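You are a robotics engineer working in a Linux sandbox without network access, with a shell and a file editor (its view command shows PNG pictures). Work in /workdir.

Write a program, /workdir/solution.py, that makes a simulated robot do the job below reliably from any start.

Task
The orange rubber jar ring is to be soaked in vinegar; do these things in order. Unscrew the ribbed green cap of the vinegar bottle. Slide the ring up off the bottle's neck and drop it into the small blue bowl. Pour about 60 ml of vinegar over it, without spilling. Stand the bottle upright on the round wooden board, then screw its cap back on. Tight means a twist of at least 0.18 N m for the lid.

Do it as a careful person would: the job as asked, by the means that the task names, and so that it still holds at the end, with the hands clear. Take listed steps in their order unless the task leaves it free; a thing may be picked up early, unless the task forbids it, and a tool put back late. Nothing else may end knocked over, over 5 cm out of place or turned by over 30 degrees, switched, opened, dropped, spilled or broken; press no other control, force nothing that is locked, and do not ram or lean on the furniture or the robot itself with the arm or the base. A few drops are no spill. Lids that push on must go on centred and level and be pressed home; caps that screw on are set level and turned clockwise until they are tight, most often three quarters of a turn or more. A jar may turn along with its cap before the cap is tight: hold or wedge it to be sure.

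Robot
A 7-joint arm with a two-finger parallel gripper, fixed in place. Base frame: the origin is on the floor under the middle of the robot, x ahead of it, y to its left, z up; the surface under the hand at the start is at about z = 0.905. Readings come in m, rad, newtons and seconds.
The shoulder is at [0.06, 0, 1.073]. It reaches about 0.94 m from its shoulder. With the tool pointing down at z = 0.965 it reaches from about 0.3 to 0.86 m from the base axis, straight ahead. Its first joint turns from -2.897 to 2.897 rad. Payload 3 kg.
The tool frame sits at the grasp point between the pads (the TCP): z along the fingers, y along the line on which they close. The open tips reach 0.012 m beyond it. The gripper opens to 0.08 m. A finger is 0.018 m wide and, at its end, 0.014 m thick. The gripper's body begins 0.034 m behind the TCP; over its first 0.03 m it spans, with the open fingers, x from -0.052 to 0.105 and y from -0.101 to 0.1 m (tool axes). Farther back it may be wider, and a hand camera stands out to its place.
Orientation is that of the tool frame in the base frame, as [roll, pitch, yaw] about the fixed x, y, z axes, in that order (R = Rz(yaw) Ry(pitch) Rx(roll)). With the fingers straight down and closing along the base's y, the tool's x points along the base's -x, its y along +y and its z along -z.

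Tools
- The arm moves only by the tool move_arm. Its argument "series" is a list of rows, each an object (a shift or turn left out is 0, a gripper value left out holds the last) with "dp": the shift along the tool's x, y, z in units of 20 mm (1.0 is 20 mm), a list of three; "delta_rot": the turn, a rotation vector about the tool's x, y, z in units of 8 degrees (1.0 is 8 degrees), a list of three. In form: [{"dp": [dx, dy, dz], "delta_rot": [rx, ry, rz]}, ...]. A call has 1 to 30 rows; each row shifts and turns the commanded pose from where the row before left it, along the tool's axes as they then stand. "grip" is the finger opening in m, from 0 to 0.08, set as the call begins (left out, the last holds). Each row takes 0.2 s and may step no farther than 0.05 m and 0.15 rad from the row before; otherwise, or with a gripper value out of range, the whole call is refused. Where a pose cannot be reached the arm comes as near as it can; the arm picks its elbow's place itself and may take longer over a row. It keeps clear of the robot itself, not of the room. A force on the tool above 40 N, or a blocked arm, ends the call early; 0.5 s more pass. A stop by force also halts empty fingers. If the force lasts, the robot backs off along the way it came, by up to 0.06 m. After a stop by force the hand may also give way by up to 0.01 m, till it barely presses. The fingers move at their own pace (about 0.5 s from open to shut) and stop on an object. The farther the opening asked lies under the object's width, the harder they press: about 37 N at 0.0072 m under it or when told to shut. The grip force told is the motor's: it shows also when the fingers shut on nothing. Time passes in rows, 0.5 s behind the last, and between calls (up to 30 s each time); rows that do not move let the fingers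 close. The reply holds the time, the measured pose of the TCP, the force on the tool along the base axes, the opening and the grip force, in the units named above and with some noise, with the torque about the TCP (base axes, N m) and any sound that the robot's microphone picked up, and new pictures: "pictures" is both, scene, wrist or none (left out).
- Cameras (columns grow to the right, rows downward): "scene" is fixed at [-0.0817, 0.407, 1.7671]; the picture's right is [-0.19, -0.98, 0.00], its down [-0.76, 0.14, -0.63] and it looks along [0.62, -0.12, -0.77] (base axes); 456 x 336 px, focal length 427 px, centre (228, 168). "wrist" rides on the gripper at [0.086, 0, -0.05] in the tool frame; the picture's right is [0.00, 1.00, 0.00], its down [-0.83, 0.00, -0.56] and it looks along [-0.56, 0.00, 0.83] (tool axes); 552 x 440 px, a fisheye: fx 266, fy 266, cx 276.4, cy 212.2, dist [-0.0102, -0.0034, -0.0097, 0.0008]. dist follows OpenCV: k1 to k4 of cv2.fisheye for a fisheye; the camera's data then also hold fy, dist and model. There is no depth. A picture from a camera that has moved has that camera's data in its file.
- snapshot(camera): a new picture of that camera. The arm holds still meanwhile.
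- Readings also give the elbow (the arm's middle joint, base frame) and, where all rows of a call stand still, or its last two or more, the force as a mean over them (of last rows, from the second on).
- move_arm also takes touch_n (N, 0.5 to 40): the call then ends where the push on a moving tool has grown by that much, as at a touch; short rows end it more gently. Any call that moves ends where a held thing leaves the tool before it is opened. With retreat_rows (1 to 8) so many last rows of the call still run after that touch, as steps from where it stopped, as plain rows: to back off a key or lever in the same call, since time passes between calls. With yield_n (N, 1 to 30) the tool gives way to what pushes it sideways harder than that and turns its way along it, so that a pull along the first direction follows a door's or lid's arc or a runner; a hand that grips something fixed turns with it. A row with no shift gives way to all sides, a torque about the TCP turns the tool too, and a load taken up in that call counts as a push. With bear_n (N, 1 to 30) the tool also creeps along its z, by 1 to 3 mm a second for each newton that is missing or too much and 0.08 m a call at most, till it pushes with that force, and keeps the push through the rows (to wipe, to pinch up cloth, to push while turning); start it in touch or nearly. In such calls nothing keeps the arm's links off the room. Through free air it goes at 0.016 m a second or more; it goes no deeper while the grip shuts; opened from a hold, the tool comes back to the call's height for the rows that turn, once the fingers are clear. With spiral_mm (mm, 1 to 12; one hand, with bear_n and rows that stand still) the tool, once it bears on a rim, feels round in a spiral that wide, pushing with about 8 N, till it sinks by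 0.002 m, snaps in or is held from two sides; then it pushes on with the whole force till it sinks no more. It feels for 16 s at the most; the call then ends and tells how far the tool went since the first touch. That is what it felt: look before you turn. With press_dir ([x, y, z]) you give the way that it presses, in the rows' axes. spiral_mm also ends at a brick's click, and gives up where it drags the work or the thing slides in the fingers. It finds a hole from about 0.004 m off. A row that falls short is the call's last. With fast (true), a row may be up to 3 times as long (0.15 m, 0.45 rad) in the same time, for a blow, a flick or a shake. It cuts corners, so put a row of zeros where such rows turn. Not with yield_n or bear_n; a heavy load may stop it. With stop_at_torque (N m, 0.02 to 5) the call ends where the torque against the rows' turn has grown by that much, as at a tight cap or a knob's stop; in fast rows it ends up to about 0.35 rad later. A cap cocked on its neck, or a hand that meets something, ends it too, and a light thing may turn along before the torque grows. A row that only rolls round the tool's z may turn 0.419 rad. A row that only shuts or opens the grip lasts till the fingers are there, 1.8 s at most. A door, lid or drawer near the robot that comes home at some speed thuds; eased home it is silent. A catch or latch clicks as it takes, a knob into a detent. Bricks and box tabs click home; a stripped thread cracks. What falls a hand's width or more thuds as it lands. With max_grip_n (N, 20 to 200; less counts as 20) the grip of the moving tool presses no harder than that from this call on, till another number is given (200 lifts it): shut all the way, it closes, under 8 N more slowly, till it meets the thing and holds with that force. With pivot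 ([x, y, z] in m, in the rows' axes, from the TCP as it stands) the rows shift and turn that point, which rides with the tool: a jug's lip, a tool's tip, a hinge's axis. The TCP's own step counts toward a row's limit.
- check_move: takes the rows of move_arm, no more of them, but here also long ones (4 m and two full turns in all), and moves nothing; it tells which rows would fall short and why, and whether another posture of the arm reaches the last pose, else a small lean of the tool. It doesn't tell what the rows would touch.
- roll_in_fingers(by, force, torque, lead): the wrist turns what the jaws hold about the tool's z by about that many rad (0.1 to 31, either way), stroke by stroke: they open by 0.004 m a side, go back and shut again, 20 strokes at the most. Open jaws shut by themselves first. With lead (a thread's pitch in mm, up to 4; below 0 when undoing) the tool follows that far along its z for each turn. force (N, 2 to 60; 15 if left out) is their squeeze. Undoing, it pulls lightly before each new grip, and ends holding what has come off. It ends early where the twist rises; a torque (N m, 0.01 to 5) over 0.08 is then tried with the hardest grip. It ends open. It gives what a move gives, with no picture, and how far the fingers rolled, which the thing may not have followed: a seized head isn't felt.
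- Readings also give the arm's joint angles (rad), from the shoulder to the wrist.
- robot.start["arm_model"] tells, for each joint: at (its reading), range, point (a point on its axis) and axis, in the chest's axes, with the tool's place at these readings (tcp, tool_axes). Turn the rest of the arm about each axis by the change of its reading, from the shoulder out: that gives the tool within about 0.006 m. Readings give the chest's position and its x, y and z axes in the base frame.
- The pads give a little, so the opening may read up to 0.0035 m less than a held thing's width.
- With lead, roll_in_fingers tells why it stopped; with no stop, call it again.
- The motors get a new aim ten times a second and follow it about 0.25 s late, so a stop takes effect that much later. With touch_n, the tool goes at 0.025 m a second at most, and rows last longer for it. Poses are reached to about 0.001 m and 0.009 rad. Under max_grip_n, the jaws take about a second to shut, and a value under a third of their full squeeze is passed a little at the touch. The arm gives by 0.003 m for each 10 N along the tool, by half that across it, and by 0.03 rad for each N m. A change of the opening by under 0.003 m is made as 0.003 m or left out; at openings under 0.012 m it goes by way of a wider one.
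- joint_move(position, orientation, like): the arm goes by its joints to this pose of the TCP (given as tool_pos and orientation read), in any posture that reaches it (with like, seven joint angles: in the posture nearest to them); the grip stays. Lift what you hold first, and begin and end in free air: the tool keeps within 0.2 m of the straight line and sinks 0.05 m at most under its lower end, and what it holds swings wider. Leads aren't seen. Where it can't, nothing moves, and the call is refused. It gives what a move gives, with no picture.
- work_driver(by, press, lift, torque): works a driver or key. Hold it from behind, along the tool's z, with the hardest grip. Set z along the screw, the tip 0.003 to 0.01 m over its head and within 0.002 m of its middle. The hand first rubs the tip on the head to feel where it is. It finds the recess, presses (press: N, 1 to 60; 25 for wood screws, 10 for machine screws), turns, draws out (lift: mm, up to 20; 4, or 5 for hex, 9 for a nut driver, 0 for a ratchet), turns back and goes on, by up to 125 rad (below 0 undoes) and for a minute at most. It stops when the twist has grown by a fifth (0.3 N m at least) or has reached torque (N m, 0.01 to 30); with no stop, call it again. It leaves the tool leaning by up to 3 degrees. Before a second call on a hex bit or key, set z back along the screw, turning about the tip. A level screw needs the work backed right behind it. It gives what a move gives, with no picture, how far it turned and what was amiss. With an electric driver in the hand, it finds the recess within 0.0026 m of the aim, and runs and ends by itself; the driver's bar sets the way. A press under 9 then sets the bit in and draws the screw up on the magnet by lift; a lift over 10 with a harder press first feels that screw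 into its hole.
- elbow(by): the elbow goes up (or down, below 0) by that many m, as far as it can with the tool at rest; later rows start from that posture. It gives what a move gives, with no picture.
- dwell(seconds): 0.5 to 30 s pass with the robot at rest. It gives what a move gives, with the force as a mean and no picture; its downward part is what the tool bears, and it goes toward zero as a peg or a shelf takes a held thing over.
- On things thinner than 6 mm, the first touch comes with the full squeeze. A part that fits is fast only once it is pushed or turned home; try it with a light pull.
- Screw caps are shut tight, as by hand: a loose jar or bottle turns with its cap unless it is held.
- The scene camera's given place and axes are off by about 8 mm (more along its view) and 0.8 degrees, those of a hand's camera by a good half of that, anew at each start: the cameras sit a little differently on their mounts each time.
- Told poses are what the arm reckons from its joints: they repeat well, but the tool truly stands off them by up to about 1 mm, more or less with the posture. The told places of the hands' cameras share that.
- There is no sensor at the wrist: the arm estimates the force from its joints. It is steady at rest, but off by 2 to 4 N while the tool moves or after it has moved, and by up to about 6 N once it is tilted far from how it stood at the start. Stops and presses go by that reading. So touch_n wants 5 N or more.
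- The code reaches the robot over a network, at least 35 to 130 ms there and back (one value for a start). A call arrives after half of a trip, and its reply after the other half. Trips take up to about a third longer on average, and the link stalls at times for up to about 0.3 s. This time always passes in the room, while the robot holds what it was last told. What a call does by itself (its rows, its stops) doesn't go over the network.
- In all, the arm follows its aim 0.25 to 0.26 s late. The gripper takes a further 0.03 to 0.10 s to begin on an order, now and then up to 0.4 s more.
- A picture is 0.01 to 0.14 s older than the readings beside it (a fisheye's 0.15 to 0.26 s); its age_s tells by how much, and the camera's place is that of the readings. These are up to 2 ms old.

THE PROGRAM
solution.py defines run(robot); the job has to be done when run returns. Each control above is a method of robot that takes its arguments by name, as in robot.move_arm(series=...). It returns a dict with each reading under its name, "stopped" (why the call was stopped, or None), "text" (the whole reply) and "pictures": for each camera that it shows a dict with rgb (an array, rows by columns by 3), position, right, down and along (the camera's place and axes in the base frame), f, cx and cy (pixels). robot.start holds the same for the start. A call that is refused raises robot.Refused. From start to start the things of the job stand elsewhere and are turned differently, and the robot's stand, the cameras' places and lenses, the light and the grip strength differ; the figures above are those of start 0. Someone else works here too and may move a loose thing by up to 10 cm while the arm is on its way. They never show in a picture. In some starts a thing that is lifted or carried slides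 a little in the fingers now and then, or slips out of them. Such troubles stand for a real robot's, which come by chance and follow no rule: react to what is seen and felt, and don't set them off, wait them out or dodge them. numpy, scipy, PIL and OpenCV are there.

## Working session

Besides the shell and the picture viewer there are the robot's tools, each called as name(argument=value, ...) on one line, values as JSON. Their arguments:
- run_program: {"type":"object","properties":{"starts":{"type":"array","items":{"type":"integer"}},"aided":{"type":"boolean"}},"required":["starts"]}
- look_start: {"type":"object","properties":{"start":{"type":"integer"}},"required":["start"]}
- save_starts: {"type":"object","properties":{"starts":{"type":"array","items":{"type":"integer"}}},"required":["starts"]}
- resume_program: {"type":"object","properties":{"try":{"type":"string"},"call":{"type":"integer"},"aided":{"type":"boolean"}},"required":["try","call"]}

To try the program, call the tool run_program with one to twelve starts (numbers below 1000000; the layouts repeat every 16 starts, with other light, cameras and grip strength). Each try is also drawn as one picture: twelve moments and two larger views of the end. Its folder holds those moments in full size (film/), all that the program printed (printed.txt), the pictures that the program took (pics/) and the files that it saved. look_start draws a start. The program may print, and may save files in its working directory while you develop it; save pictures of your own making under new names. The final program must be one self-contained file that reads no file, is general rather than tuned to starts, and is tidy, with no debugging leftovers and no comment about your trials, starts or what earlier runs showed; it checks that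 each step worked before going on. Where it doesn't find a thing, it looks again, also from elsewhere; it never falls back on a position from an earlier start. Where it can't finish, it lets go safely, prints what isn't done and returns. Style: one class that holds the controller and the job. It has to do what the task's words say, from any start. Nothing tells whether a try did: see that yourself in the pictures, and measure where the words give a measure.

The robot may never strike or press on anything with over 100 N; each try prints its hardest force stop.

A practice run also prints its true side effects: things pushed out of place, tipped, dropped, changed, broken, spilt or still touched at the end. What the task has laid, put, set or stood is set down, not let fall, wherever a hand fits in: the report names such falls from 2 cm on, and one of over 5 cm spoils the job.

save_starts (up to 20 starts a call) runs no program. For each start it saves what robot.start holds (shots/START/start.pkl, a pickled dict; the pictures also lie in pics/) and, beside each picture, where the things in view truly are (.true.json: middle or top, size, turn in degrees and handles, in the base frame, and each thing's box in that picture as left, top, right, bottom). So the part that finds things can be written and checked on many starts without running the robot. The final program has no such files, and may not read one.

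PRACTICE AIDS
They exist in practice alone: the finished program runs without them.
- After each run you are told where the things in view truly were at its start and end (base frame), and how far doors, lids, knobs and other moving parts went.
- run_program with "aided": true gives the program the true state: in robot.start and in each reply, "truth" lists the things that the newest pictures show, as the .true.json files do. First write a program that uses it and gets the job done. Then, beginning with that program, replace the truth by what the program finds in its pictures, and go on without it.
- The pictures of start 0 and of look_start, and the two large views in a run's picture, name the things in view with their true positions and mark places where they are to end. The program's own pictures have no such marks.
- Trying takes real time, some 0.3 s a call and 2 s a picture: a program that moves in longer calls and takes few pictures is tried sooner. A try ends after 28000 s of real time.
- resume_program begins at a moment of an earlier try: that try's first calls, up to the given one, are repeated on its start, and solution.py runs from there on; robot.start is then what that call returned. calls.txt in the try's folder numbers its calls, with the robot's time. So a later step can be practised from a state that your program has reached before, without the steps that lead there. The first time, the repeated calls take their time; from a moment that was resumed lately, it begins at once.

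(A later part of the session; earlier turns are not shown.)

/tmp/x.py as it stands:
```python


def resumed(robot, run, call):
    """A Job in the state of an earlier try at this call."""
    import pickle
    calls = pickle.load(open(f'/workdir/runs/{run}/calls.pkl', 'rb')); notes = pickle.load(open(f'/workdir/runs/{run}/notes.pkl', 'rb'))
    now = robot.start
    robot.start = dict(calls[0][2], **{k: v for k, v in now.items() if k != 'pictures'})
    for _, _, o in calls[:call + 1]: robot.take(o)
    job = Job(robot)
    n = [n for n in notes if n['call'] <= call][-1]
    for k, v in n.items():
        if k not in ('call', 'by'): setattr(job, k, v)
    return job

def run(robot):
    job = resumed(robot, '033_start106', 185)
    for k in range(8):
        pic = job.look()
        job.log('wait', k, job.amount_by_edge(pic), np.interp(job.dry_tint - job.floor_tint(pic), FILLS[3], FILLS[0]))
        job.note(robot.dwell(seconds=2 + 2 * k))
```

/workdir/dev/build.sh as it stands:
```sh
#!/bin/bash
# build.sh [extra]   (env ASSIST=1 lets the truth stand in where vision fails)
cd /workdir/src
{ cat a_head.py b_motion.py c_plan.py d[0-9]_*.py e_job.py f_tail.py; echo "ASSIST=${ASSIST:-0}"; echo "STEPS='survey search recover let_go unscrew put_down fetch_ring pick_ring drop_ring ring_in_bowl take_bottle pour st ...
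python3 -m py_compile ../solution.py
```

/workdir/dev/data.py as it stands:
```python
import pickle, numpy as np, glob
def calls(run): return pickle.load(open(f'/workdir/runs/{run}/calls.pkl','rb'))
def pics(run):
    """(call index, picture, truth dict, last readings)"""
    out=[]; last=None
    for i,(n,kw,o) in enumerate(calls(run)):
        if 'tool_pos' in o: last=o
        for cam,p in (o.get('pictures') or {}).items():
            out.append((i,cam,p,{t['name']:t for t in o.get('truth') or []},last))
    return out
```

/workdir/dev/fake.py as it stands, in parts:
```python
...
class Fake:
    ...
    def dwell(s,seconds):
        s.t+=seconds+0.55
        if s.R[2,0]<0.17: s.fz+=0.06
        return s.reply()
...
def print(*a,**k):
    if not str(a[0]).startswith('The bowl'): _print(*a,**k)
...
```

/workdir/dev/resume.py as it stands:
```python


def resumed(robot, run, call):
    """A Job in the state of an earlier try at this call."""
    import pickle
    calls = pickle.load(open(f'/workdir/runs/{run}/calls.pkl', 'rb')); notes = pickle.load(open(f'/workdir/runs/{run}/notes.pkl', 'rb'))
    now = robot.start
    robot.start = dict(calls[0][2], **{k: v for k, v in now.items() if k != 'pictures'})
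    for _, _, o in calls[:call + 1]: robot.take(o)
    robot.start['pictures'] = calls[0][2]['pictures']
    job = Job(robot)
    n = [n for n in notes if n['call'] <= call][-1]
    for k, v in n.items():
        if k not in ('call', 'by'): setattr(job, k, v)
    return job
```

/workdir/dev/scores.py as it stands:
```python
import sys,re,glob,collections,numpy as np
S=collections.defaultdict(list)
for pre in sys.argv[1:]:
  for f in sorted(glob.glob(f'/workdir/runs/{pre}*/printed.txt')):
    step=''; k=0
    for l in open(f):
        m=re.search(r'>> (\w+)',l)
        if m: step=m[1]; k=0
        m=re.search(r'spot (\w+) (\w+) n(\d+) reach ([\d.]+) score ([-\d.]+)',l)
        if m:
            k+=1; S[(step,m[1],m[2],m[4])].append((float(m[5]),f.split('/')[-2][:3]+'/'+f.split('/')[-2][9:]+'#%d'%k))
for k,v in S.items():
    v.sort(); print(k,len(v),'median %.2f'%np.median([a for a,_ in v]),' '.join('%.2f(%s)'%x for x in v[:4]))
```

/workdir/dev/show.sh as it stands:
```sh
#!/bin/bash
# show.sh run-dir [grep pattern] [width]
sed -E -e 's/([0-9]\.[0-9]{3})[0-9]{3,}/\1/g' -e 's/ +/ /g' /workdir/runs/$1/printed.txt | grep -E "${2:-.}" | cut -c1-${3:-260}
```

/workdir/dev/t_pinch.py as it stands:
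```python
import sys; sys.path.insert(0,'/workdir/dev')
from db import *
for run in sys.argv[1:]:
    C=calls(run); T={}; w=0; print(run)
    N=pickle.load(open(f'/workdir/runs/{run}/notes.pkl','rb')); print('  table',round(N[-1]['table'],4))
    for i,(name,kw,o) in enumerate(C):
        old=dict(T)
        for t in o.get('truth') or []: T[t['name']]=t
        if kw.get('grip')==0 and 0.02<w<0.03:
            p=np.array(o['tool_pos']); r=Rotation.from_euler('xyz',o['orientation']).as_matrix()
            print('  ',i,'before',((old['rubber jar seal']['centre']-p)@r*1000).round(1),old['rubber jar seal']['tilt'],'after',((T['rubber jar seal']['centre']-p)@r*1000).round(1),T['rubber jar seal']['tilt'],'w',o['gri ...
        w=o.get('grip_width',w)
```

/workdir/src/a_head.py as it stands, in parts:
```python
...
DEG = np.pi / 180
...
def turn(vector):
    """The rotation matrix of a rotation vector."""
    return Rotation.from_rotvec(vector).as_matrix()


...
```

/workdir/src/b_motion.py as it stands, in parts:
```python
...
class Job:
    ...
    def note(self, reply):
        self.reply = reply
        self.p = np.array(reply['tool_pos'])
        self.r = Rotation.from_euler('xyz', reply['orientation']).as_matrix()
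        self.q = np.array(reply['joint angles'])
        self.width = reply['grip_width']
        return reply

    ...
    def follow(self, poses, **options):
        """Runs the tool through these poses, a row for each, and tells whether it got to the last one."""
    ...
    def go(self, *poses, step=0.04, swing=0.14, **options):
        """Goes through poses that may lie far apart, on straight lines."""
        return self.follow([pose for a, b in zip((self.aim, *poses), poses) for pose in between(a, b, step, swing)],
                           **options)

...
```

```bash
cd /workdir/dev; for r in ../runs/037_*; do r=$(basename $r); echo "== $r"; ./show.sh $r 'measured|stood|Trouble|MOVED|bowl holds|touched|move_arm|lean' 150 | sed -E 's/\|.*//; s/^\[[0-9]+\] [0-9.]+s//' ; done; python3 scores.py 037;  python3 t_pinch.py $(cd ../runs; ls -d 037_* 033_start10[01246])
```

```text
== 037_start102
 lean [ 18. 180. 130.]
 measured 83.152 tint edge level tilt 20.476 None 29.493 34.443 
 measured 84.519 tint edge level tilt 55.103 59.591 61.48 64.951 
The bowl holds about 61 ml.
 stood [ 0.0001 0.0005 -0.0005] 
 lean [38. 0. 80.]
 touched 0 [0.0967 0.0901 2.6813] 
== 037_start105
 lean [ 0. 0. 200.]
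 measured 83.991 tint edge level tilt 49.324 None 42.669 31.0 
 measured 84.768 tint edge level tilt 60.307 58.414 65.056 48.331 
The bowl holds about 59 ml.
 stood [ 0.0003 -0.0002 0.006 ] 
 lean [ 10. 180. 140.]
 touched 0 [ 0.1598 -0.2251 3.8945] 
== 037_start107
 lean [ 0. 0. 200.]
 measured 85.195 tint edge level tilt 9.638 None 13.641 31.0 
 measured 86.899 tint edge level tilt 52.565 52.157 53.719 77.359 
 measured 87.151 tint edge level tilt 73.271 74.046 72.046 84.217 
The bowl holds about 74 ml.
 stood [-0.0004 0.0005 0.0002] 
 lean [ 0. 0. 200.]
 touched 0 [ 0.115 -0.9065 2.9767] 
== 037_start108
 lean [ 0. 0. 200.]
 measured 83.096 tint edge level tilt 22.293 None 27.427 34.803 
 measured 84.556 tint edge level tilt 64.224 63.245 58.127 67.376 
The bowl holds about 64 ml.
 stood [-0.0002 0.0005 0.0008] 
 lean [ 0. 0. 200.]
 touched 0 [-0.0985 -0.5035 3.2499] 
== 037_start109
 lean [ 0. 0. 200.]
 measured 84.914 tint edge level tilt 27.14 None 31.572 31.0 
 measured 85.98 tint edge level tilt 58.995 60.321 62.265 60.0 
The bowl holds about 60 ml.
 stood [ 0.0003 0.0007 -0.0001] 
 lean [ 0. 0. 200.]
 touched 0 [-0.1685 0.4015 3.4016] 
== 037_start110
 lean [ 0. 0. 200.]
 measured 83.666 tint edge level tilt 14.601 None 18.141 31.149 
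 measured 85.427 tint edge level tilt 53.927 54.793 57.669 73.008 
The bowl holds about 56 ml.
 stood [ 0.0005 0.0001 -0.0002] 
 lean [ 0. 0. 200.]
 touched 0 [-0.1673 0.1637 3.244 ] 
== 037_start111
 lean [ 0. 0. 200.]
 [150] move_arm stopped in row 4: the held thing left the tool; the commanded pose is now the measured one
Trouble: the bottle left the fingers.
 measured 81.815 tint edge level tilt 28.108 None 32.843 42.838 
 measured 83.032 tint edge level tilt 58.175 56.994 51.079 69.996 
The bowl holds about 58 ml.
 stood [ 0.0004 -0.0006 0.0025] 
 lean [ 0. 0. 200.]
 touched 0 [ 0.0155 0.4799 14.321 ] 
 touched 1 [-0.0845 0.7799 14.621 ] 
 touched 2 [-0.2845 -0.4201 14.421 ] 
 touched 3 [ 0.6155 0.6799 14.721 ] 
 touched 4 [-0.7845 0.0799 3.221 ] 
== 037_start112
 lean [ 10. 180. 140.]
 measured 80.177 tint edge level tilt 44.095 None 46.015 49.36 
 measured 80.984 tint edge level tilt 59.981 34.463 62.624 63.345 
The bowl holds about 61 ml.
 stood [ 0.0003 0.0001 -0.0003] 
 lean [ 0. 0. 200.]
 touched 0 [-0.1461 -0.1316 2.8253] 
('survey', 'bottle', 'SCENE', '0.600') 8 median 1.32 1.19(037/109#1) 1.26(037/108#1) 1.27(037/107#1) 1.31(037/105#1)
('survey', 'bowl', 'SCENE', '0.600') 8 median 1.76 1.60(037/108#2) 1.66(037/102#2) 1.66(037/112#2) 1.73(037/105#2)
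('survey', 'board', 'SCENE', '0.600') 8 median 1.48 1.10(037/112#3) 1.30(037/109#3) 1.40(037/108#3) 1.48(037/102#3)
('survey', 'bottle', 'w', '0.550') 8 median 1.54 1.32(037/102#4) 1.48(037/107#4) 1.48(037/109#4) 1.52(037/105#4)
('survey', 'bowl', 'w', '0.550') 8 median 1.83 1.58(037/110#5) 1.68(037/109#5) 1.68(037/111#5) 1.81(037/105#5)
('survey', 'board', 'w', '0.550') 8 median 1.58 1.43(037/110#6) 1.51(037/102#6) 1.53(037/112#6) 1.57(037/111#6)
('take_cap', 'bottle', 'w', '0.015') 24 median 1.49 1.21(037/109#3) 1.31(037/107#3) 1.35(037/108#3) 1.37(037/102#2)
('put_down', 'cap', 'w', '0.015') 8 median 1.60 1.60(037/102#1) 1.60(037/105#1) 1.60(037/107#1) 1.60(037/108#1)
('fetch_ring', 'bottle', 'w', '0.015') 16 median 1.42 1.02(037/109#2) 1.24(037/105#2) 1.25(037/108#2) 1.26(037/108#1)
('drop_ring', 'bowl', 'w', '0.015') 16 median 1.73 1.18(037/110#2) 1.48(037/111#2) 1.55(037/108#2) 1.56(037/105#2)
('ring_in_bowl', 'bowl', 'w', '0.015') 8 median 1.88 1.78(037/110#1) 1.80(037/111#1) 1.84(037/112#1) 1.87(037/109#1)
('ring_in_bowl', 'ring', 'w', '0.025') 8 median 2.10 2.04(037/111#2) 2.06(037/107#2) 2.10(037/102#2) 2.10(037/109#2)
('take_bottle', 'bottle', 'w', '0.015') 27 median 1.67 0.55(037/102#1) 0.65(037/112#1) 1.43(037/111#1) 1.49(037/108#1)
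('take_bottle', 'bottle', 'w', '0.130') 3 median 1.49 0.67(037/102#2) 1.49(037/108#2) 1.68(037/112#2)
('search', 'bottle', 'w', '0.150') 3 median 1.40 1.29(037/102#2) 1.40(037/102#1) 1.60(037/102#3)
('search', 'bottle', 'SCENE', '0.150') 1 median 0.89 0.89(037/102#4)
('search', 'bottle', 'w', '0.015') 3 median 1.67 1.66(037/102#5) 1.67(037/102#6) 1.67(037/102#7)
('search', 'bowl', 'w', '0.015') 3 median 1.86 1.86(037/102#10) 1.86(037/102#12) 1.86(037/102#8)
('search', 'bowl', 'SCENE', '0.130') 2 median 1.39 1.34(037/102#9) 1.44(037/102#11)
('stand_bottle', 'board', 'w', '0.015') 16 median 1.08 0.42(037/107#4) 0.42(037/112#4) 0.60(037/109#4) 0.65(037/102#4)
('stand_bottle', 'board', 'SCENE', '0.130') 8 median 0.82 0.38(037/109#2) 0.51(037/102#2) 0.59(037/110#2) 0.81(037/112#2)
('stand_bottle', 'bottle', 'w', '0.015') 8 median 1.69 1.41(037/105#3) 1.68(037/109#3) 1.68(037/110#3) 1.69(037/102#3)
('stand_bottle', 'board', 'w', '0.130') 8 median 0.66 0.46(037/112#5) 0.48(037/107#5) 0.60(037/109#5) 0.65(037/102#5)
('take_cap', 'cap', 'w', '0.015') 24 median 1.60 1.59(037/105#1) 1.59(037/109#2) 1.60(037/102#1) 1.60(037/102#2)
('seat_cap', 'bottle', 'w', '0.015') 32 median 1.69 1.08(037/102#2) 1.39(037/102#3) 1.45(037/102#1) 1.58(037/111#4)
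('take_bottle', 'bowl', 'w', '0.015') 22 median 1.78 1.64(037/111#4) 1.64(037/111#8) 1.65(037/111#6) 1.71(037/112#8)
('take_bottle', 'bowl', 'SCENE', '0.130') 15 median 1.64 1.22(037/109#5) 1.24(037/109#7) 1.32(037/111#5) 1.43(037/111#7)
033_start100
  table 0.9051
   112 before [-0.9  0.6 32.2] 0 after [-1.1  0.9 33.1] 12 w 0.0023 bottle [0.537, 0.457, 1.021] 0 next [-0.6 -0.6 33.9] 0.0023
033_start101
  table 0.9065
   96 before [-1.  -0.4 35.5] 0 after [-0.9  0.9 36.7] 13 w 0.002 bottle [0.751, 0.144, 1.021] 0 next [-0.8  1.1 37.3] 0.002
033_start102
  table 0.903
   135 before [ 1.9 -1.9 31.2] 0 after [ 2.  -2.2 32.1] 9 w 0.002 bottle [0.49, 0.615, 1.022] 0 next [ 1.8 -1.2 32. ] 0.002
033_start104
  table 0.9051
   93 before [ 2.8  0.1 33.6] 1 after [ 2.6  1.5 35.3] 10 w 0.0021 bottle [0.577, 0.384, 1.022] 1 next [ 2.2 -1.3 35.3] 0.0018
033_start106
  table 0.9046
   145 before [-0.9 -0.7 33.2] 0 after [-0.7 -1.2 35.1] 11 w 0.0021 bottle [0.581, 0.64, 1.021] 0 next [-0.2  0.4 34.9] 0.0021
037_start102
  table 0.9037
   129 before [-0.5 -1.7 33.1] 0 after [-0.4 -1.9 34.1] 10 w 0.0024 bottle [0.491, 0.615, 1.021] 0 next [-0.1 -0.2 34.1] 0.0024
037_start105
  table 0.9058
   93 before [ 1.4 -0.2 33.9] 0 after [ 1.2  1.1 35. ] 12 w 0.0024 bottle [0.356, 0.378, 1.021] 0 next [ 1.3  0.  35.1] 0.0024
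037_start107
  table 0.9053
   91 before [ 0.9 -0.4 32.6] 0 after [ 0.8  0.9 33.8] 12 w 0.0021 bottle [0.46, 0.249, 1.021] 0 next [ 1.2  0.5 34.3] 0.0021
037_start108
  table 0.9039
   94 before [ 1.2  1.9 33. ] 0 after [ 1.7  2.1 33.8] 9 w 0.0026 bottle [0.291, 0.408, 1.022] 0 next [ 1.4  0.1 34.1] 0.0023
037_start109
  table 0.9056
   107 before [-0.1 -0.4 34.6] 0 after [-0.2 -1.7 35.7] 11 w 0.0024 bottle [0.394, 0.301, 1.021] 0 next [-0.7 -0.1 35.9] 0.0023
037_start110
  table 0.9076
   96 before [-0.5 -1.1 35.5] 0 after [-0.2  0.4 37.4] 12 w 0.0018 bottle [0.512, 0.37, 1.021] 0 next [-0.6  0.7 37.3] 0.0018
037_start111
  table 0.908
   122 before [-0.5 -2.2 35.5] 0 after [-0.8 -0.9 36.6] 14 w 0.0022 bottle [0.747, -0.017, 1.021] 0 next [ 0.3  0.1 37. ] 0.0022
037_start112
  table 0.9059
   105 before [-0.7  0.5 33.5] 0 after [ 0.2  0.6 33.9] 12 w 0.0024 bottle [0.482, 0.578, 1.022] 0 next [ 0.1 -0.  34.5] 0.0024
```

```bash
cd /workdir/dev; for r in ../runs/037_* ../runs/033_start10[0146] ../runs/031_*; do r=$(basename $r); echo "== $r $(./show.sh $r 'stood' 60| sed -E 's/\|.*//; s/^\[[0-9]+\] [0-9.]+s//')"; ./show.sh $r 'measured|tipped| level [0-9.]+ [0-9.]+ \|' 300 | sed -E 's/\|.*con\[[^]]*\] (y-?[0-9]+ t[0-9]+).*/\1/; s/^\[[0-9]+\] [0-9.]+s//; s/tint edge level tilt//; s/ y-?[0-9]+ t0//' | tr '\n' ';' | sed 's/; tipped/\n tipped/g'; echo; done
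```

```text
== 037_start102  stood [ 0.0001 0.0005 -0.0005] 
 level 125.325 0.941
 tipped 83.152 83.125 y-11 t83; level 115.155 0.681; measured 83.152  20.476 None 29.493 34.443
 tipped 84.519 84.328 y-12 t85; level 104.125 0.87; measured 84.519  55.103 59.591 61.48 64.951;
== 037_start105  stood [ 0.0003 -0.0002 0.006 ] 
 level 117.68 0.972
 tipped 83.991 83.984 y107 t84; level 102.967 0.626; measured 83.991  49.324 None 42.669 31.0
 tipped 84.768 84.385 y106 t84; level 95.288 0.582; measured 84.768  60.307 58.414 65.056 48.331;
== 037_start107  stood [-0.0004 0.0005 0.0002] 
 level 107.924 0.949 y-5 t1
 tipped 85.195 84.786 y-50 t84; level 103.22 0.889 y-5 t1; measured 85.195  9.638 None 13.641 31.0 y-5 t1
 tipped 86.899 86.562 y-59 t86; level 89.491 0.915 y-5 t1; measured 86.899  52.565 52.157 53.719 77.359 y-5 t1
 tipped 87.151 87.193 y-63 t87; level 83.225 0.828 y-5 t1; measured 87.151  73.271 74.046 72.046 84.217 y-5 t1;
== 037_start108  stood [-0.0002 0.0005 0.0008] 
 level 125.881 0.984
 tipped 83.096 83.01 y165 t83; level 116.423 0.678; measured 83.096  22.293 None 27.427 34.803
 tipped 84.556 84.5 y166 t84; level 105.837 0.881; measured 84.556  64.224 63.245 58.127 67.376;
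== 037_start109  stood [ 0.0003 0.0007 -0.0001] 
 level 110.558 0.941
 tipped 84.914 84.786 y-31 t85; level 99.674 0.888; measured 84.914  27.14 None 31.572 31.0
 tipped 85.98 85.875 y-30 t86; level 89.18 0.879; measured 85.98  58.995 60.321 62.265 60.0;
== 037_start110  stood [ 0.0005 0.0001 -0.0002] 
 level 120.23 0.79
 tipped 83.666 83.526 y10 t83; level 113.975 0.66 y61 t1; measured 83.666  14.601 None 18.141 31.149 y61 t1
 tipped 85.427 85.416 y7 t85; level 100.344 0.853 y61 t1; measured 85.427  53.927 54.793 57.669 73.008 y61 t1;
== 037_start111  stood [ 0.0004 -0.0006 0.0025] 
 [150] move_arm stopped in row 4: the held thing left the tool; the commanded pose is now the measured one; level 139.486 0.857 y165 t1
 tipped 81.815 81.463 y-148 t81; level 127.18 0.926 y165 t1; measured 81.815  28.108 None 32.843 42.838 y165 t1
 tipped 83.032 82.781 y-145 t82; level 120.891 0.901; measured 83.032  58.175 56.994 51.079 69.996;
== 037_start112  stood [ 0.0003 0.0001 -0.0003] 
 level 158.678 0.973
 tipped 80.177 80.088 y-66 t80; level 136.772 0.946; measured 80.177  44.095 None 46.015 49.36
 tipped 80.984 80.718 y-65 t80; level 130.383 0.978; measured 80.984  59.981 34.463 62.624 63.345;
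== 033_start100  stood [ 0.0003 -0. 0.0003] 
 level 145.957 0.974
 tipped 81.008 80.718 y153 t81; level 129.946 0.977; measured 81.008 table 80.707 level 39.262 tint 31.401 edge None
 tipped 81.938 81.921 y150 t82; level 122.874 0.94; measured 81.938 table 81.626 level 59.771 tint 60.38 edge 43.432;
== 033_start101  stood [0.0003 0. 0.0003] 
 level 150.499 0.859
 tipped 80.648 80.603 y87 t80; level 129.843 0.908; measured 80.648 table 80.72 level 49.352 tint 37.71 edge None
 tipped 81.137 80.89 y87 t81; level 127.391 0.944; measured 81.137 table 81.039 level 56.464 tint 57.381 edge 50.574;
== 033_start104  stood [-0.0008 -0.0008 0.0034] 
 level 123.779 0.995
 tipped 83.086 82.781 y80 t83; level 111.497 0.975; measured 83.086 table 83.105 level 35.619 tint 19.28 edge None
 tipped 84.239 84.099 y81 t84; level 102.658 0.985; measured 84.239 table 84.254 level 61.251 tint 41.302 edge 44.601
 tipped 84.87 84.786 y83 t85; level 95.666 0.921; measured 84.87 table 85.066 level 81.637 tint 62.034 edge 65.296;
== 033_start106  stood [0.0003 0.0001 0.0033] 
 level 153.455 0.691
 tipped 80.344 80.088 y-91 t80; level 129.156 0.845; measured 80.344 table 80.81 level 56.667 tint 43.827 edge None;
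== 031_start51  stood [ 0.0004 -0.0003 0.0085] 
 [172] move_arm stopped in row 5: the held thing left the tool; the commanded pose is now the measured one; level 133.982 0.978
 tipped 82.052 82.036 y-104 t82; level 115.642 0.986; measured 82.052 table 82.567 level 51.991 tint 27.068 edge None
 tipped 82.856 82.723 y-102 t83; level 108.771 0.618; measured 82.856 table 83.46 level 71.917 tint 55.865 edge 52.094;
== 031_start58  stood [ 0.0003 -0.0005 0.0126] 
 level 146.775 0.951
 tipped 80.946 80.775 y-82 t81; level 132.413 0.893; measured 80.946 table 80.338 level 34.632 tint 29.698 edge 34.415
 tipped 82.093 81.807 y-83 t82; level 116.843 0.993 y-131 t1; measured 82.093 table 82.41 level 79.06 tint 52.815 edge 54.969 y-131 t1
 tipped 82.318 81.979 y-83 t82; level 114.786 0.994 y-131 t1; measured 82.318 table 82.678 level 85.025 tint 58.283 edge 60.756 y-131 t1;
```

```bash
cd /workdir/dev; ./show.sh 037_start107 'tipped|level ' 40; cat dump.py; python3 dump.py 037_start107 128 158 | cut -c1-220
```

```text
[124] 195.1s level 107.924 0.949 | p [0.
[130] 210.6s tipped 85.195 84.786 | p [0
[135] 217.9s level 103.22 0.889 | p [0.6
[135] 217.9s measured 85.195 tint edge l
[141] 233.6s tipped 86.899 86.562 | p [0
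[146] 241.0s level 89.491 0.915 | p [0.6
[146] 241.0s measured 86.899 tint edge l
[152] 256.4s tipped 87.151 87.193 | p [0
[157] 263.9s level 83.225 0.828 | p [0.6
[157] 263.9s measured 87.151 tint edge l
import sys; sys.path.insert(0,'dev')
from data import *
def dump(run,a,b):
    C=calls(run)
    for i in range(a,b+1):
        n,kw,o=C[i]
        k={x:y for x,y in kw.items() if x!='series'}
        rows=kw.get('series') or []
        print(i,n,k,len(rows),np.round(np.sum([r['dp'] for r in rows],0)*20,1) if rows else '', o.get('clock'),o.get('tool_pos'),o.get('ft_force'),o.get('grip_width'),o.get('grasp_force'),o.get('stopped'), [(t['name'][:3],t['centre'],t['tilt']) for t in o.get('truth') or [] if t['name'] in('rubber jar seal','lid','condiment bottle')])
if __name__=='__main__':
    dump(sys.argv[1],int(sys.argv[2]),int(sys.argv[3]))
128 move_arm {} 3 [0. 0. 0.] 200.1 [0.6429, 0.4228, 1.0298] [-0.9, -0.9, -7.9] 0.065 39.3 None [('con', [0.641, 0.426, 1.03], 78), ('rub', [0.5, 0.426, 0.92], 13), ('lid', [0.277, 0.446, 0.914], 0)]
129 move_arm {} 1 [0. 0. 0.] 201.0 [0.6434, 0.4227, 1.0298] [-1.8, -1.2, -7.8] 0.065 39.0 None [('con', [0.642, 0.426, 1.03], 84), ('rub', [0.5, 0.426, 0.92], 13), ('lid', [0.277, 0.446, 0.914], 0)]
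130 dwell {'seconds': 9} 0  210.6 [0.6434, 0.4226, 1.0299] [-1.7, -1.1, -7.7] 0.065 39.0 None [('con', [0.642, 0.426, 1.03], 84), ('rub', [0.5, 0.426, 0.92], 13), ('lid', [0.277, 0.446, 0.914], 0)]
131 move_arm {} 4 [0. 0. 0.] 212.2 [0.643, 0.4225, 1.0298] [-2.3, -1.4, -8.8] 0.065 39.3 None [('con', [0.642, 0.426, 1.03], 59), ('rub', [0.5, 0.426, 0.92], 13), ('lid', [0.277, 0.446, 0.914], 0)]
132 move_arm {} 8 [  54.5   49.8 -107. ] 214.4 [0.6476, 0.3163, 1.1062] [-2.7, -0.4, -8.1] 0.065 38.8 None [('con', [0.647, 0.319, 1.107], 30), ('rub', [0.5, 0.426, 0.92], 13), ('lid', [0.277, 0.446, 0.914], 0)]
133 move_arm {'pictures': 'wrist'} 2 [0. 0. 0.] 215.4 [0.6487, 0.3157, 1.1047] [-2.2, -1.0, -7.3] 0.065 39.0 None [('con', [0.648, 0.319, 1.105], 29), ('rub', [0.5, 0.426, 0.92], 13), ('lid', [0.277, 0.446, 0.914], 0)]
134 move_arm {} 4 [ 0.  -0.1  0.4] 216.9 [0.6484, 0.3165, 1.106] [-2.5, -1.4, -7.2] 0.065 38.8 None [('con', [0.648, 0.32, 1.107], 0), ('rub', [0.5, 0.426, 0.92], 13), ('lid', [0.277, 0.446, 0.914], 0)]
135 move_arm {'pictures': 'wrist'} 2 [0. 0. 0.] 217.9 [0.6484, 0.3166, 1.1052] [-2.8, -1.3, -7.5] 0.065 39.1 None [('con', [0.648, 0.32, 1.106], 1), ('rub', [0.5, 0.426, 0.92], 13), ('lid', [0.277, 0.446, 0.914], 0)]
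136 move_arm {} 4 [0. 0. 0.] 219.5 [0.6478, 0.3167, 1.1055] [-1.2, -1.9, -8.0] 0.065 38.9 None [('con', [0.647, 0.32, 1.106], 29), ('rub', [0.5, 0.426, 0.92], 13), ('lid', [0.277, 0.446, 0.914], 0)]
137 move_arm {} 8 [-58.1 -46.2 107. ] 221.7 [0.6433, 0.4232, 1.0295] [-1.1, -0.8, -7.6] 0.065 39.0 None [('con', [0.642, 0.426, 1.03], 59), ('rub', [0.5, 0.426, 0.92], 13), ('lid', [0.277, 0.446, 0.914], 0)]
138 snapshot {'camera': 'scene'} 0  None None None None None None [('con', [0.641, 0.426, 1.031], 59), ('rub', [0.5, 0.426, 0.92], 13), ('lid', [0.277, 0.446, 0.914], 0)]
139 move_arm {} 3 [0. 0. 0.] 223.2 [0.6429, 0.4228, 1.03] [-1.0, -0.3, -8.2] 0.065 39.1 None [('con', [0.641, 0.426, 1.03], 80), ('rub', [0.5, 0.426, 0.92], 13), ('lid', [0.277, 0.446, 0.914], 0)]
140 move_arm {} 1 [0. 0. 0.] 224.0 [0.6429, 0.4231, 1.03] [-2.5, -1.3, -7.4] 0.065 39.1 None [('con', [0.641, 0.426, 1.03], 86), ('rub', [0.5, 0.426, 0.92], 13), ('lid', [0.277, 0.446, 0.914], 0)]
141 dwell {'seconds': 9} 0  233.6 [0.6429, 0.4232, 1.03] [-2.3, -1.3, -7.0] 0.065 39.1 None [('con', [0.641, 0.426, 1.03], 86), ('rub', [0.501, 0.425, 0.919], 11), ('lid', [0.277, 0.446, 0.914], 0)]
142 move_arm {} 4 [0. 0. 0.] 235.2 [0.6432, 0.4237, 1.0298] [-1.5, -1.1, -6.9] 0.065 38.9 None [('con', [0.642, 0.427, 1.03], 59), ('rub', [0.501, 0.425, 0.919], 11), ('lid', [0.277, 0.446, 0.914], 0)]
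143 move_arm {} 8 [  54.5   49.8 -107. ] 237.5 [0.6477, 0.3175, 1.1058] [-3.2, -0.6, -8.6] 0.065 39.4 None [('con', [0.647, 0.32, 1.107], 30), ('rub', [0.501, 0.425, 0.919], 11), ('lid', [0.277, 0.446, 0.914], 0)]
144 move_arm {'pictures': 'wrist'} 2 [0. 0. 0.] 238.5 [0.6486, 0.3171, 1.1053] [-2.0, -0.6, -7.8] 0.065 39.5 None [('con', [0.647, 0.32, 1.106], 30), ('rub', [0.501, 0.425, 0.919], 11), ('lid', [0.277, 0.446, 0.914], 0)]
145 move_arm {} 4 [-0.   0.1 -0.5] 239.9 [0.649, 0.3161, 1.1052] [-1.6, -2.2, -7.7] 0.065 38.9 None [('con', [0.649, 0.319, 1.106], 0), ('rub', [0.501, 0.425, 0.919], 11), ('lid', [0.277, 0.446, 0.914], 0)]
146 move_arm {'pictures': 'wrist'} 2 [0. 0. 0.] 241.0 [0.6487, 0.3164, 1.1049] [-1.9, -1.2, -8.6] 0.065 39.1 None [('con', [0.648, 0.319, 1.106], 1), ('rub', [0.501, 0.425, 0.919], 11), ('lid', [0.277, 0.446, 0.914], 0)]
147 move_arm {} 4 [0. 0. 0.] 242.4 [0.6479, 0.3163, 1.1051] [-2.6, -1.1, -7.3] 0.065 39.2 None [('con', [0.647, 0.319, 1.106], 29), ('rub', [0.501, 0.425, 0.919], 11), ('lid', [0.277, 0.446, 0.914], 0)]
148 move_arm {} 8 [-58.1 -46.2 107. ] 244.6 [0.6436, 0.4231, 1.0291] [-1.1, -2.6, -7.3] 0.065 39.2 None [('con', [0.642, 0.426, 1.03], 59), ('rub', [0.501, 0.425, 0.919], 11), ('lid', [0.277, 0.446, 0.914], 0)]
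149 snapshot {'camera': 'scene'} 0  None None None None None None [('con', [0.642, 0.426, 1.03], 59), ('rub', [0.501, 0.425, 0.919], 11), ('lid', [0.277, 0.446, 0.914], 0)]
150 move_arm {} 3 [0. 0. 0.] 246.0 [0.6427, 0.4237, 1.0297] [-2.1, -0.4, -7.3] 0.065 38.8 None [('con', [0.641, 0.427, 1.03], 80), ('rub', [0.501, 0.425, 0.919], 11), ('lid', [0.277, 0.446, 0.914], 0)]
151 move_arm {} 1 [0. 0. 0.] 246.8 [0.6429, 0.4237, 1.0293] [-2.3, 0.0, -7.6] 0.065 38.9 None [('con', [0.641, 0.427, 1.029], 86), ('rub', [0.501, 0.425, 0.919], 11), ('lid', [0.277, 0.446, 0.914], 0)]
152 dwell {'seconds': 9} 0  256.4 [0.643, 0.4237, 1.0301] [-3.4, -0.7, -7.2] 0.065 38.7 None [('con', [0.641, 0.427, 1.03], 87), ('rub', [0.501, 0.425, 0.919], 11), ('lid', [0.277, 0.446, 0.914], 0)]
153 move_arm {} 4 [0. 0. 0.] 258.1 [0.6434, 0.4234, 1.0296] [-3.3, -1.3, -6.2] 0.065 39.0 None [('con', [0.642, 0.427, 1.03], 59), ('rub', [0.501, 0.425, 0.919], 11), ('lid', [0.277, 0.446, 0.914], 0)]
154 move_arm {} 8 [  54.5   49.8 -107. ] 260.3 [0.6484, 0.3168, 1.1054] [-1.6, 0.5, -7.6] 0.065 39.3 None [('con', [0.648, 0.32, 1.106], 30), ('rub', [0.501, 0.425, 0.919], 11), ('lid', [0.277, 0.446, 0.914], 0)]
155 move_arm {'pictures': 'wrist'} 2 [0. 0. 0.] 261.3 [0.6488, 0.3164, 1.1051] [-1.5, -0.9, -6.6] 0.065 38.9 None [('con', [0.648, 0.319, 1.106], 30), ('lid', [0.277, 0.446, 0.914], 0)]
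156 move_arm {} 4 [ 0.1 -0.3  0.5] 262.9 [0.6479, 0.3174, 1.1055] [-1.8, -1.1, -5.6] 0.065 38.9 None [('con', [0.648, 0.32, 1.106], 0), ('lid', [0.277, 0.446, 0.914], 0)]
157 move_arm {'pictures': 'wrist'} 2 [0. 0. 0.] 263.9 [0.6482, 0.3169, 1.1047] [-1.1, -0.8, -5.8] 0.065 39.4 None [('con', [0.648, 0.32, 1.106], 1), ('lid', [0.277, 0.446, 0.914], 0)]
158 joint_move {'position': [0.7620218164166369, 0.10201864328627627, 1.1053232587994606], 'orientation': [-1.8837748362978801, -1.5707963267948966, 0.0], 'like': [-0.016138670464684705, 0.4739222513537437, -0.1347897594
```

```bash
cd /workdir; cat dev/resume.py > /tmp/x.py; cat >> /tmp/x.py <<'E'

def run(robot):
    job = resumed(robot, '037_start107', 126)
    hand, r = job.aim
    tilt = lambda: np.arccos(job.r[2, 0]) / DEG
    base = tilt()
    sense = 1 if (r @ turn([0, 0, 0.1]))[2, 0] < r[2, 0] else -1
    goto = lambda a: job.go((hand, r @ turn([0, 0, sense * (a - base) * DEG])))
    for target in (72, 73, 74, 75):
        goto(target - 6); goto(target); out = [tilt() - target]
        for k in range(14):
            job.note(robot.dwell(seconds=0.5)); out.append(tilt() - target)
        print('dwell', target, np.round(out, 2))
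        goto(60)
    for target in (72, 75):
        goto(target - 6); goto(target); out = [tilt() - target]
        for k in range(1, 16):
            goto(target + 0.1 * k); out.append(tilt() - target)
        print('creep', target, np.round(out, 2))
        goto(60)
    for target in (72, 73, 74, 75):
        goto(target - 6); goto(target); out = [tilt() - target]
        for k in range(14):
            job.follow([job.aim]); out.append(tilt() - target)
        print('rows', target, np.round(out, 2), job.q)
        goto(60)
E
dev/build.sh /tmp/x.py
```

```text
(no output)
```

resume_program(try="037_start107", call=126, aided=true)

```text
start 107: the program ran to its end; ended at 360 s after 172 calls; force stops 0; side effects: vinegar bottle tipped; vinegar bottle is still touched; picture: runs/038_start107/film.png
truly, at the start (base frame, m): condiment bottle middle [0.459, 0.248, 1.021], turned 18.0 degrees; rubber jar seal middle [0.459, 0.248, 1.077], turned 18.0 degrees; small bowl middle [0.509, 0.42, 0.938], turned 82.0 degrees; round cheese board middle [0.671, 0.247, 0.912], turned 41.0 degrees; lid middle [0.459, 0.248, 1.132], turned 18.0 degrees
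truly, at the end (base frame, m): condiment bottle middle [0.642, 0.426, 1.03], turned -13.0 degrees; rubber jar seal middle [0.5, 0.426, 0.92], turned 38.0 degrees; small bowl middle [0.509, 0.42, 0.938], turned 82.0 degrees; round cheese board middle [0.671, 0.247, 0.912], turned 41.0 degrees; lid middle [0.277, 0.446, 0.914], turned 78.0 degrees
.79 0.79 0.79 1.08 1.08 1.42 1.36 1.36 1.71 1.71]
rows 72 [0.3  0.18 0.18 0.47 0.47 0.47 0.47 0.47 0.47 0.47 0.47 0.47 0.47 0.47 0.47] [ 0.342  0.559  0.047  1.772  1.787  1.314 -0.487]
rows 73 [0.21 0.33 0.33 0.33 0.33 0.33 0.33 0.33 0.33 0.33 0.33 0.33 0.33 0.33 0.33] [ 0.333  0.559  0.058  1.773  1.784  1.311 -0.501]
rows 74 [0.07 0.42 0.42 0.42 0.42 0.42 0.42 0.42 0.42 0.42 0.42 0.42 0.42 0.42 0.42] [ 0.353  0.557  0.033  1.773  1.791  1.319 -0.518]
rows 75 [0.22 0.22 0.22 0.22 0.22 0.22 0.22 0.22 0.22 0.22 0.22 0.22 0.22 0.22 0.22] [ 0.344  0.559  0.045  1.773  1.787  1.316 -0.534]
cpu 1
```

```bash
cd /workdir/dev; ./show.sh 038_start107 . 200 | head -30
```

```text
dwell 72 [0.24 0.41 0.41 0.41 0.41 0.41 0.41 0.41 0.41 0.41 0.41 0.41 0.41 0.41 0.41]
dwell 73 [0.27 0.21 0.21 0.21 0.21 0.21 0.21 0.21 0.21 0.21 0.21 0.21 0.21 0.21 0.21]
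dwell 74 [0.3 0.19 0.19 0.19 0.19 0.19 0.19 0.19 0.19 0.19 0.19 0.19 0.19 0.19 0.19]
dwell 75 [0.27 0.27 0.27 0.27 0.27 0.27 0.27 0.27 0.27 0.27 0.27 0.27 0.27 0.27 0.27]
creep 72 [0.41 0.3 0.3 0.3 0.98 0.98 0.98 0.98 0.98 0.98 1.33 1.33 1.33 1.67 1.61 1.61]
creep 75 [0.22 0.1 0.79 0.79 0.79 0.79 0.79 0.79 0.79 1.08 1.08 1.42 1.36 1.36 1.71 1.71]
rows 72 [0.3 0.18 0.18 0.47 0.47 0.47 0.47 0.47 0.47 0.47 0.47 0.47 0.47 0.47 0.47] [ 0.342 0.559 0.047 1.772 1.787 1.314 -0.487]
rows 73 [0.21 0.33 0.33 0.33 0.33 0.33 0.33 0.33 0.33 0.33 0.33 0.33 0.33 0.33 0.33] [ 0.333 0.559 0.058 1.773 1.784 1.311 -0.501]
rows 74 [0.07 0.42 0.42 0.42 0.42 0.42 0.42 0.42 0.42 0.42 0.42 0.42 0.42 0.42 0.42] [ 0.353 0.557 0.033 1.773 1.791 1.319 -0.518]
rows 75 [0.22 0.22 0.22 0.22 0.22 0.22 0.22 0.22 0.22 0.22 0.22 0.22 0.22 0.22 0.22] [ 0.344 0.559 0.045 1.773 1.787 1.316 -0.534]
cpu 1
```

```bash
cd /workdir/dev; for r in 037_start102 037_start108 037_start112 033_start100; do echo == $r; ./show.sh $r 'spot|>> ' 230 | sed -n '/>> take_bottle/,+6p'; done;  ./show.sh 037_start109 'spot|>> ' 130 | sed -n '/>> fetch_ring/,+2p'; ./show.sh 037_start102 'spot|>> ' 130 | sed -n '/>> seat_cap/,+4p'
```

```text
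== 037_start102
[141] 202.4s >> take_bottle [ 0.57 0.04 0.48 1.98 -0.86 1.27 0.33] | p [0.4522 0.4189 1.1275] F [-0.5, 2.1, 1.5] w 0.0262 0.1 con[0.475, 0.612, 1.021] y16 t0 lid[0.289, 0.595, 0.914] y172 t0 rub[0.462, 0.412, 0.92] y-16 t13
 [144] spot bottle w n1 reach 0.015 score 0.55 err [ 4.1 -0.5] [0.4791 0.6115 0.9037]
 [144] spot bottle w n1 reach 0.130 score 0.67 err [-0.4 -1.6] [0.4746 0.6104 0.9037]
[144] 207.4s >> search [ 0.84 0.24 0.34 1.82 -1.97 1.02 -1.01] bottle | p [0.4623 0.607 1.2139] F [-1.8, -1.4, 0.9] w 0.0799 0.1 con[0.475, 0.612, 1.021] y16 t0 lid[0.289, 0.595, 0.914] y172 t0 rub[0.462, 0.412, 0.92] y-16 t13
 [151] spot bottle w n1 reach 0.150 score 1.40 err [-0.1 -0.2] [0.4749 0.6118 0.9037]
 [151] spot bottle w n1 reach 0.150 score 1.29 err [-0.4 0.2] [0.4746 0.6122 0.9037]
 [151] spot bottle w n1 reach 0.150 score 1.60 err [0.3 0.2] [0.4753 0.6122 0.9037]
== 037_start108
[106] 165.7s >> take_bottle [ 1.45 0.45 -0.27 1.47 -0.72 1.04 -3.18] | p [0.4026 0.6541 1.1272] F [-3.1, 0.6, -1.1] w 0.0264 0.1 con[0.295, 0.423, 1.021] y120 t0 lid[0.158, 0.541, 0.914] y115 t0 rub[0.414, 0.652, 0.921] y157 t15
 [109] spot bottle w n1 reach 0.015 score 1.49 err [ 0.8 -1.5] [0.2958 0.4215 0.9039]
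 [109] spot bottle w n1 reach 0.130 score 1.49 err [ 0.5 -0.6] [0.2955 0.4224 0.9039]
 [111] spot bottle w n1 reach 0.015 score 1.63 err [ 0.2 -0.3] [0.2952 0.4227 0.9039]
 [114] spot bottle w n1 reach 0.015 score 1.68 err [ 0.2 -0.4] [0.2952 0.4226 0.9039]
 [117] spot bottle w n1 reach 0.015 score 1.68 err [ 0.5 -1. ] [0.2955 0.422 0.9039]
 [126] spot bowl w n1 reach 0.015 score 1.83 err [-1.2 1.6] [0.4248 0.6556 0.9039]
== 037_start112
[117] 167.0s >> take_bottle [ 0.91 0.1 -0.13 1.9 0.84 1.28 -0.32] | p [0.3802 0.4995 1.1289] F [-1.4, -2.6, 0.4] w 0.0264 0.0 con[0.459, 0.564, 1.021] y-91 t0 lid[0.551, 0.404, 0.914] y-67 t0 rub[0.375, 0.508, 0.921] y-65 t15
 [120] spot bottle w n1 reach 0.015 score 0.65 err [26. 18.3] [0.485 0.5823 0.9059]
 [120] spot bottle w n1 reach 0.130 score 1.68 err [-0.1 0.6] [0.4589 0.5646 0.9059]
 [122] spot bottle w n1 reach 0.015 score 1.57 err [-0.2 1.3] [0.4588 0.5653 0.9059]
 [125] spot bottle w n1 reach 0.015 score 1.66 err [-0.1 0.9] [0.4589 0.5649 0.9059]
 [128] spot bottle w n1 reach 0.015 score 1.68 err [-0.1 1.5] [0.4589 0.5655 0.9059]
 [136] spot bowl w n1 reach 0.015 score 1.72 err [ 2.1 -0.1] [0.3651 0.5149 0.9059]
== 033_start100
[124] 170.2s >> take_bottle [ 0.63 0. 0.24 2.01 0.79 1.38 -0.43] | p [0.2959 0.4848 1.1287] F [-0.6, 2.1, -1.1] w 0.0264 0.1 con[0.531, 0.439, 1.021] y-179 t0 lid[0.472, 0.275, 0.914] y-80 t0 rub[0.286, 0.488, 0.921] y-145 t15
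 [127] spot bottle w n1 reach 0.015 score 0.47 err [-0.5 3.8] [0.5305 0.4428 0.9051]
 [127] spot bottle w n1 reach 0.130 score 0.54 err [28. 2.5] [0.559 0.4415 0.9051]
[127] 175.4s >> search [0.41 0.05 0.07 2.05 1.78 1.22 1. ] bottle | p [0.5378 0.4282 1.2154] F [0.9, 1.2, -0.6] w 0.0799 0.2 con[0.531, 0.439, 1.021] y-179 t0 lid[0.472, 0.275, 0.914] y-80 t0 rub[0.286, 0.488, 0.921] y-145 t15
 [134] spot bottle w n1 reach 0.150 score 1.66 err [-1.1 1. ] [0.5299 0.44 0.9051]
 [134] spot bottle w n1 reach 0.150 score 1.67 err [-0.5 1.3] [0.5305 0.4403 0.9051]
 [134] spot bottle w n1 reach 0.150 score 1.68 err [-0.1 0.6] [0.5309 0.4396 0.9051]
[95] 136.1s >> fetch_ring [ 1.75 -0. -0.63 2.31 -0. 0.83 -0.7 ] | p [0.2789 0.4594 0.9852] F [1.4, -0.8, 1.2] w 0.0795 0.1 con[0.3
 [98] spot bottle w n1 reach 0.015 score 1.36 err [-1.7 2.1] [0.3923 0.3031 0.9056]
 [101] spot bottle w n1 reach 0.015 score 1.02 err [-1.6 1.5] [0.3924 0.3025 0.9056]
[218] 334.6s >> seat_cap [ 1.22 0.48 0.19 1.64 -0.71 1.38 -0.93] | p [0.2891 0.5927 0.9915] F [-0.3, 1.3, 2.5] w 0.0306 36.8 con[0
 [220] spot bottle w n1 reach 0.015 score 1.45 err [-0.9 -0.4] [0.7671 0.3606 0.9177]
 [222] spot bottle w n1 reach 0.015 score 1.08 err [ 0.4 -1.4] [0.7684 0.3596 0.9177]
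 [224] spot bottle w n1 reach 0.015 score 1.39 err [-0.3 -0.9] [0.7677 0.3601 0.9177]
 [345] spot bottle w n1 reach 0.015 score 1.60 err [-0.6 -1. ] [0.7684 0.359 0.9177]
```

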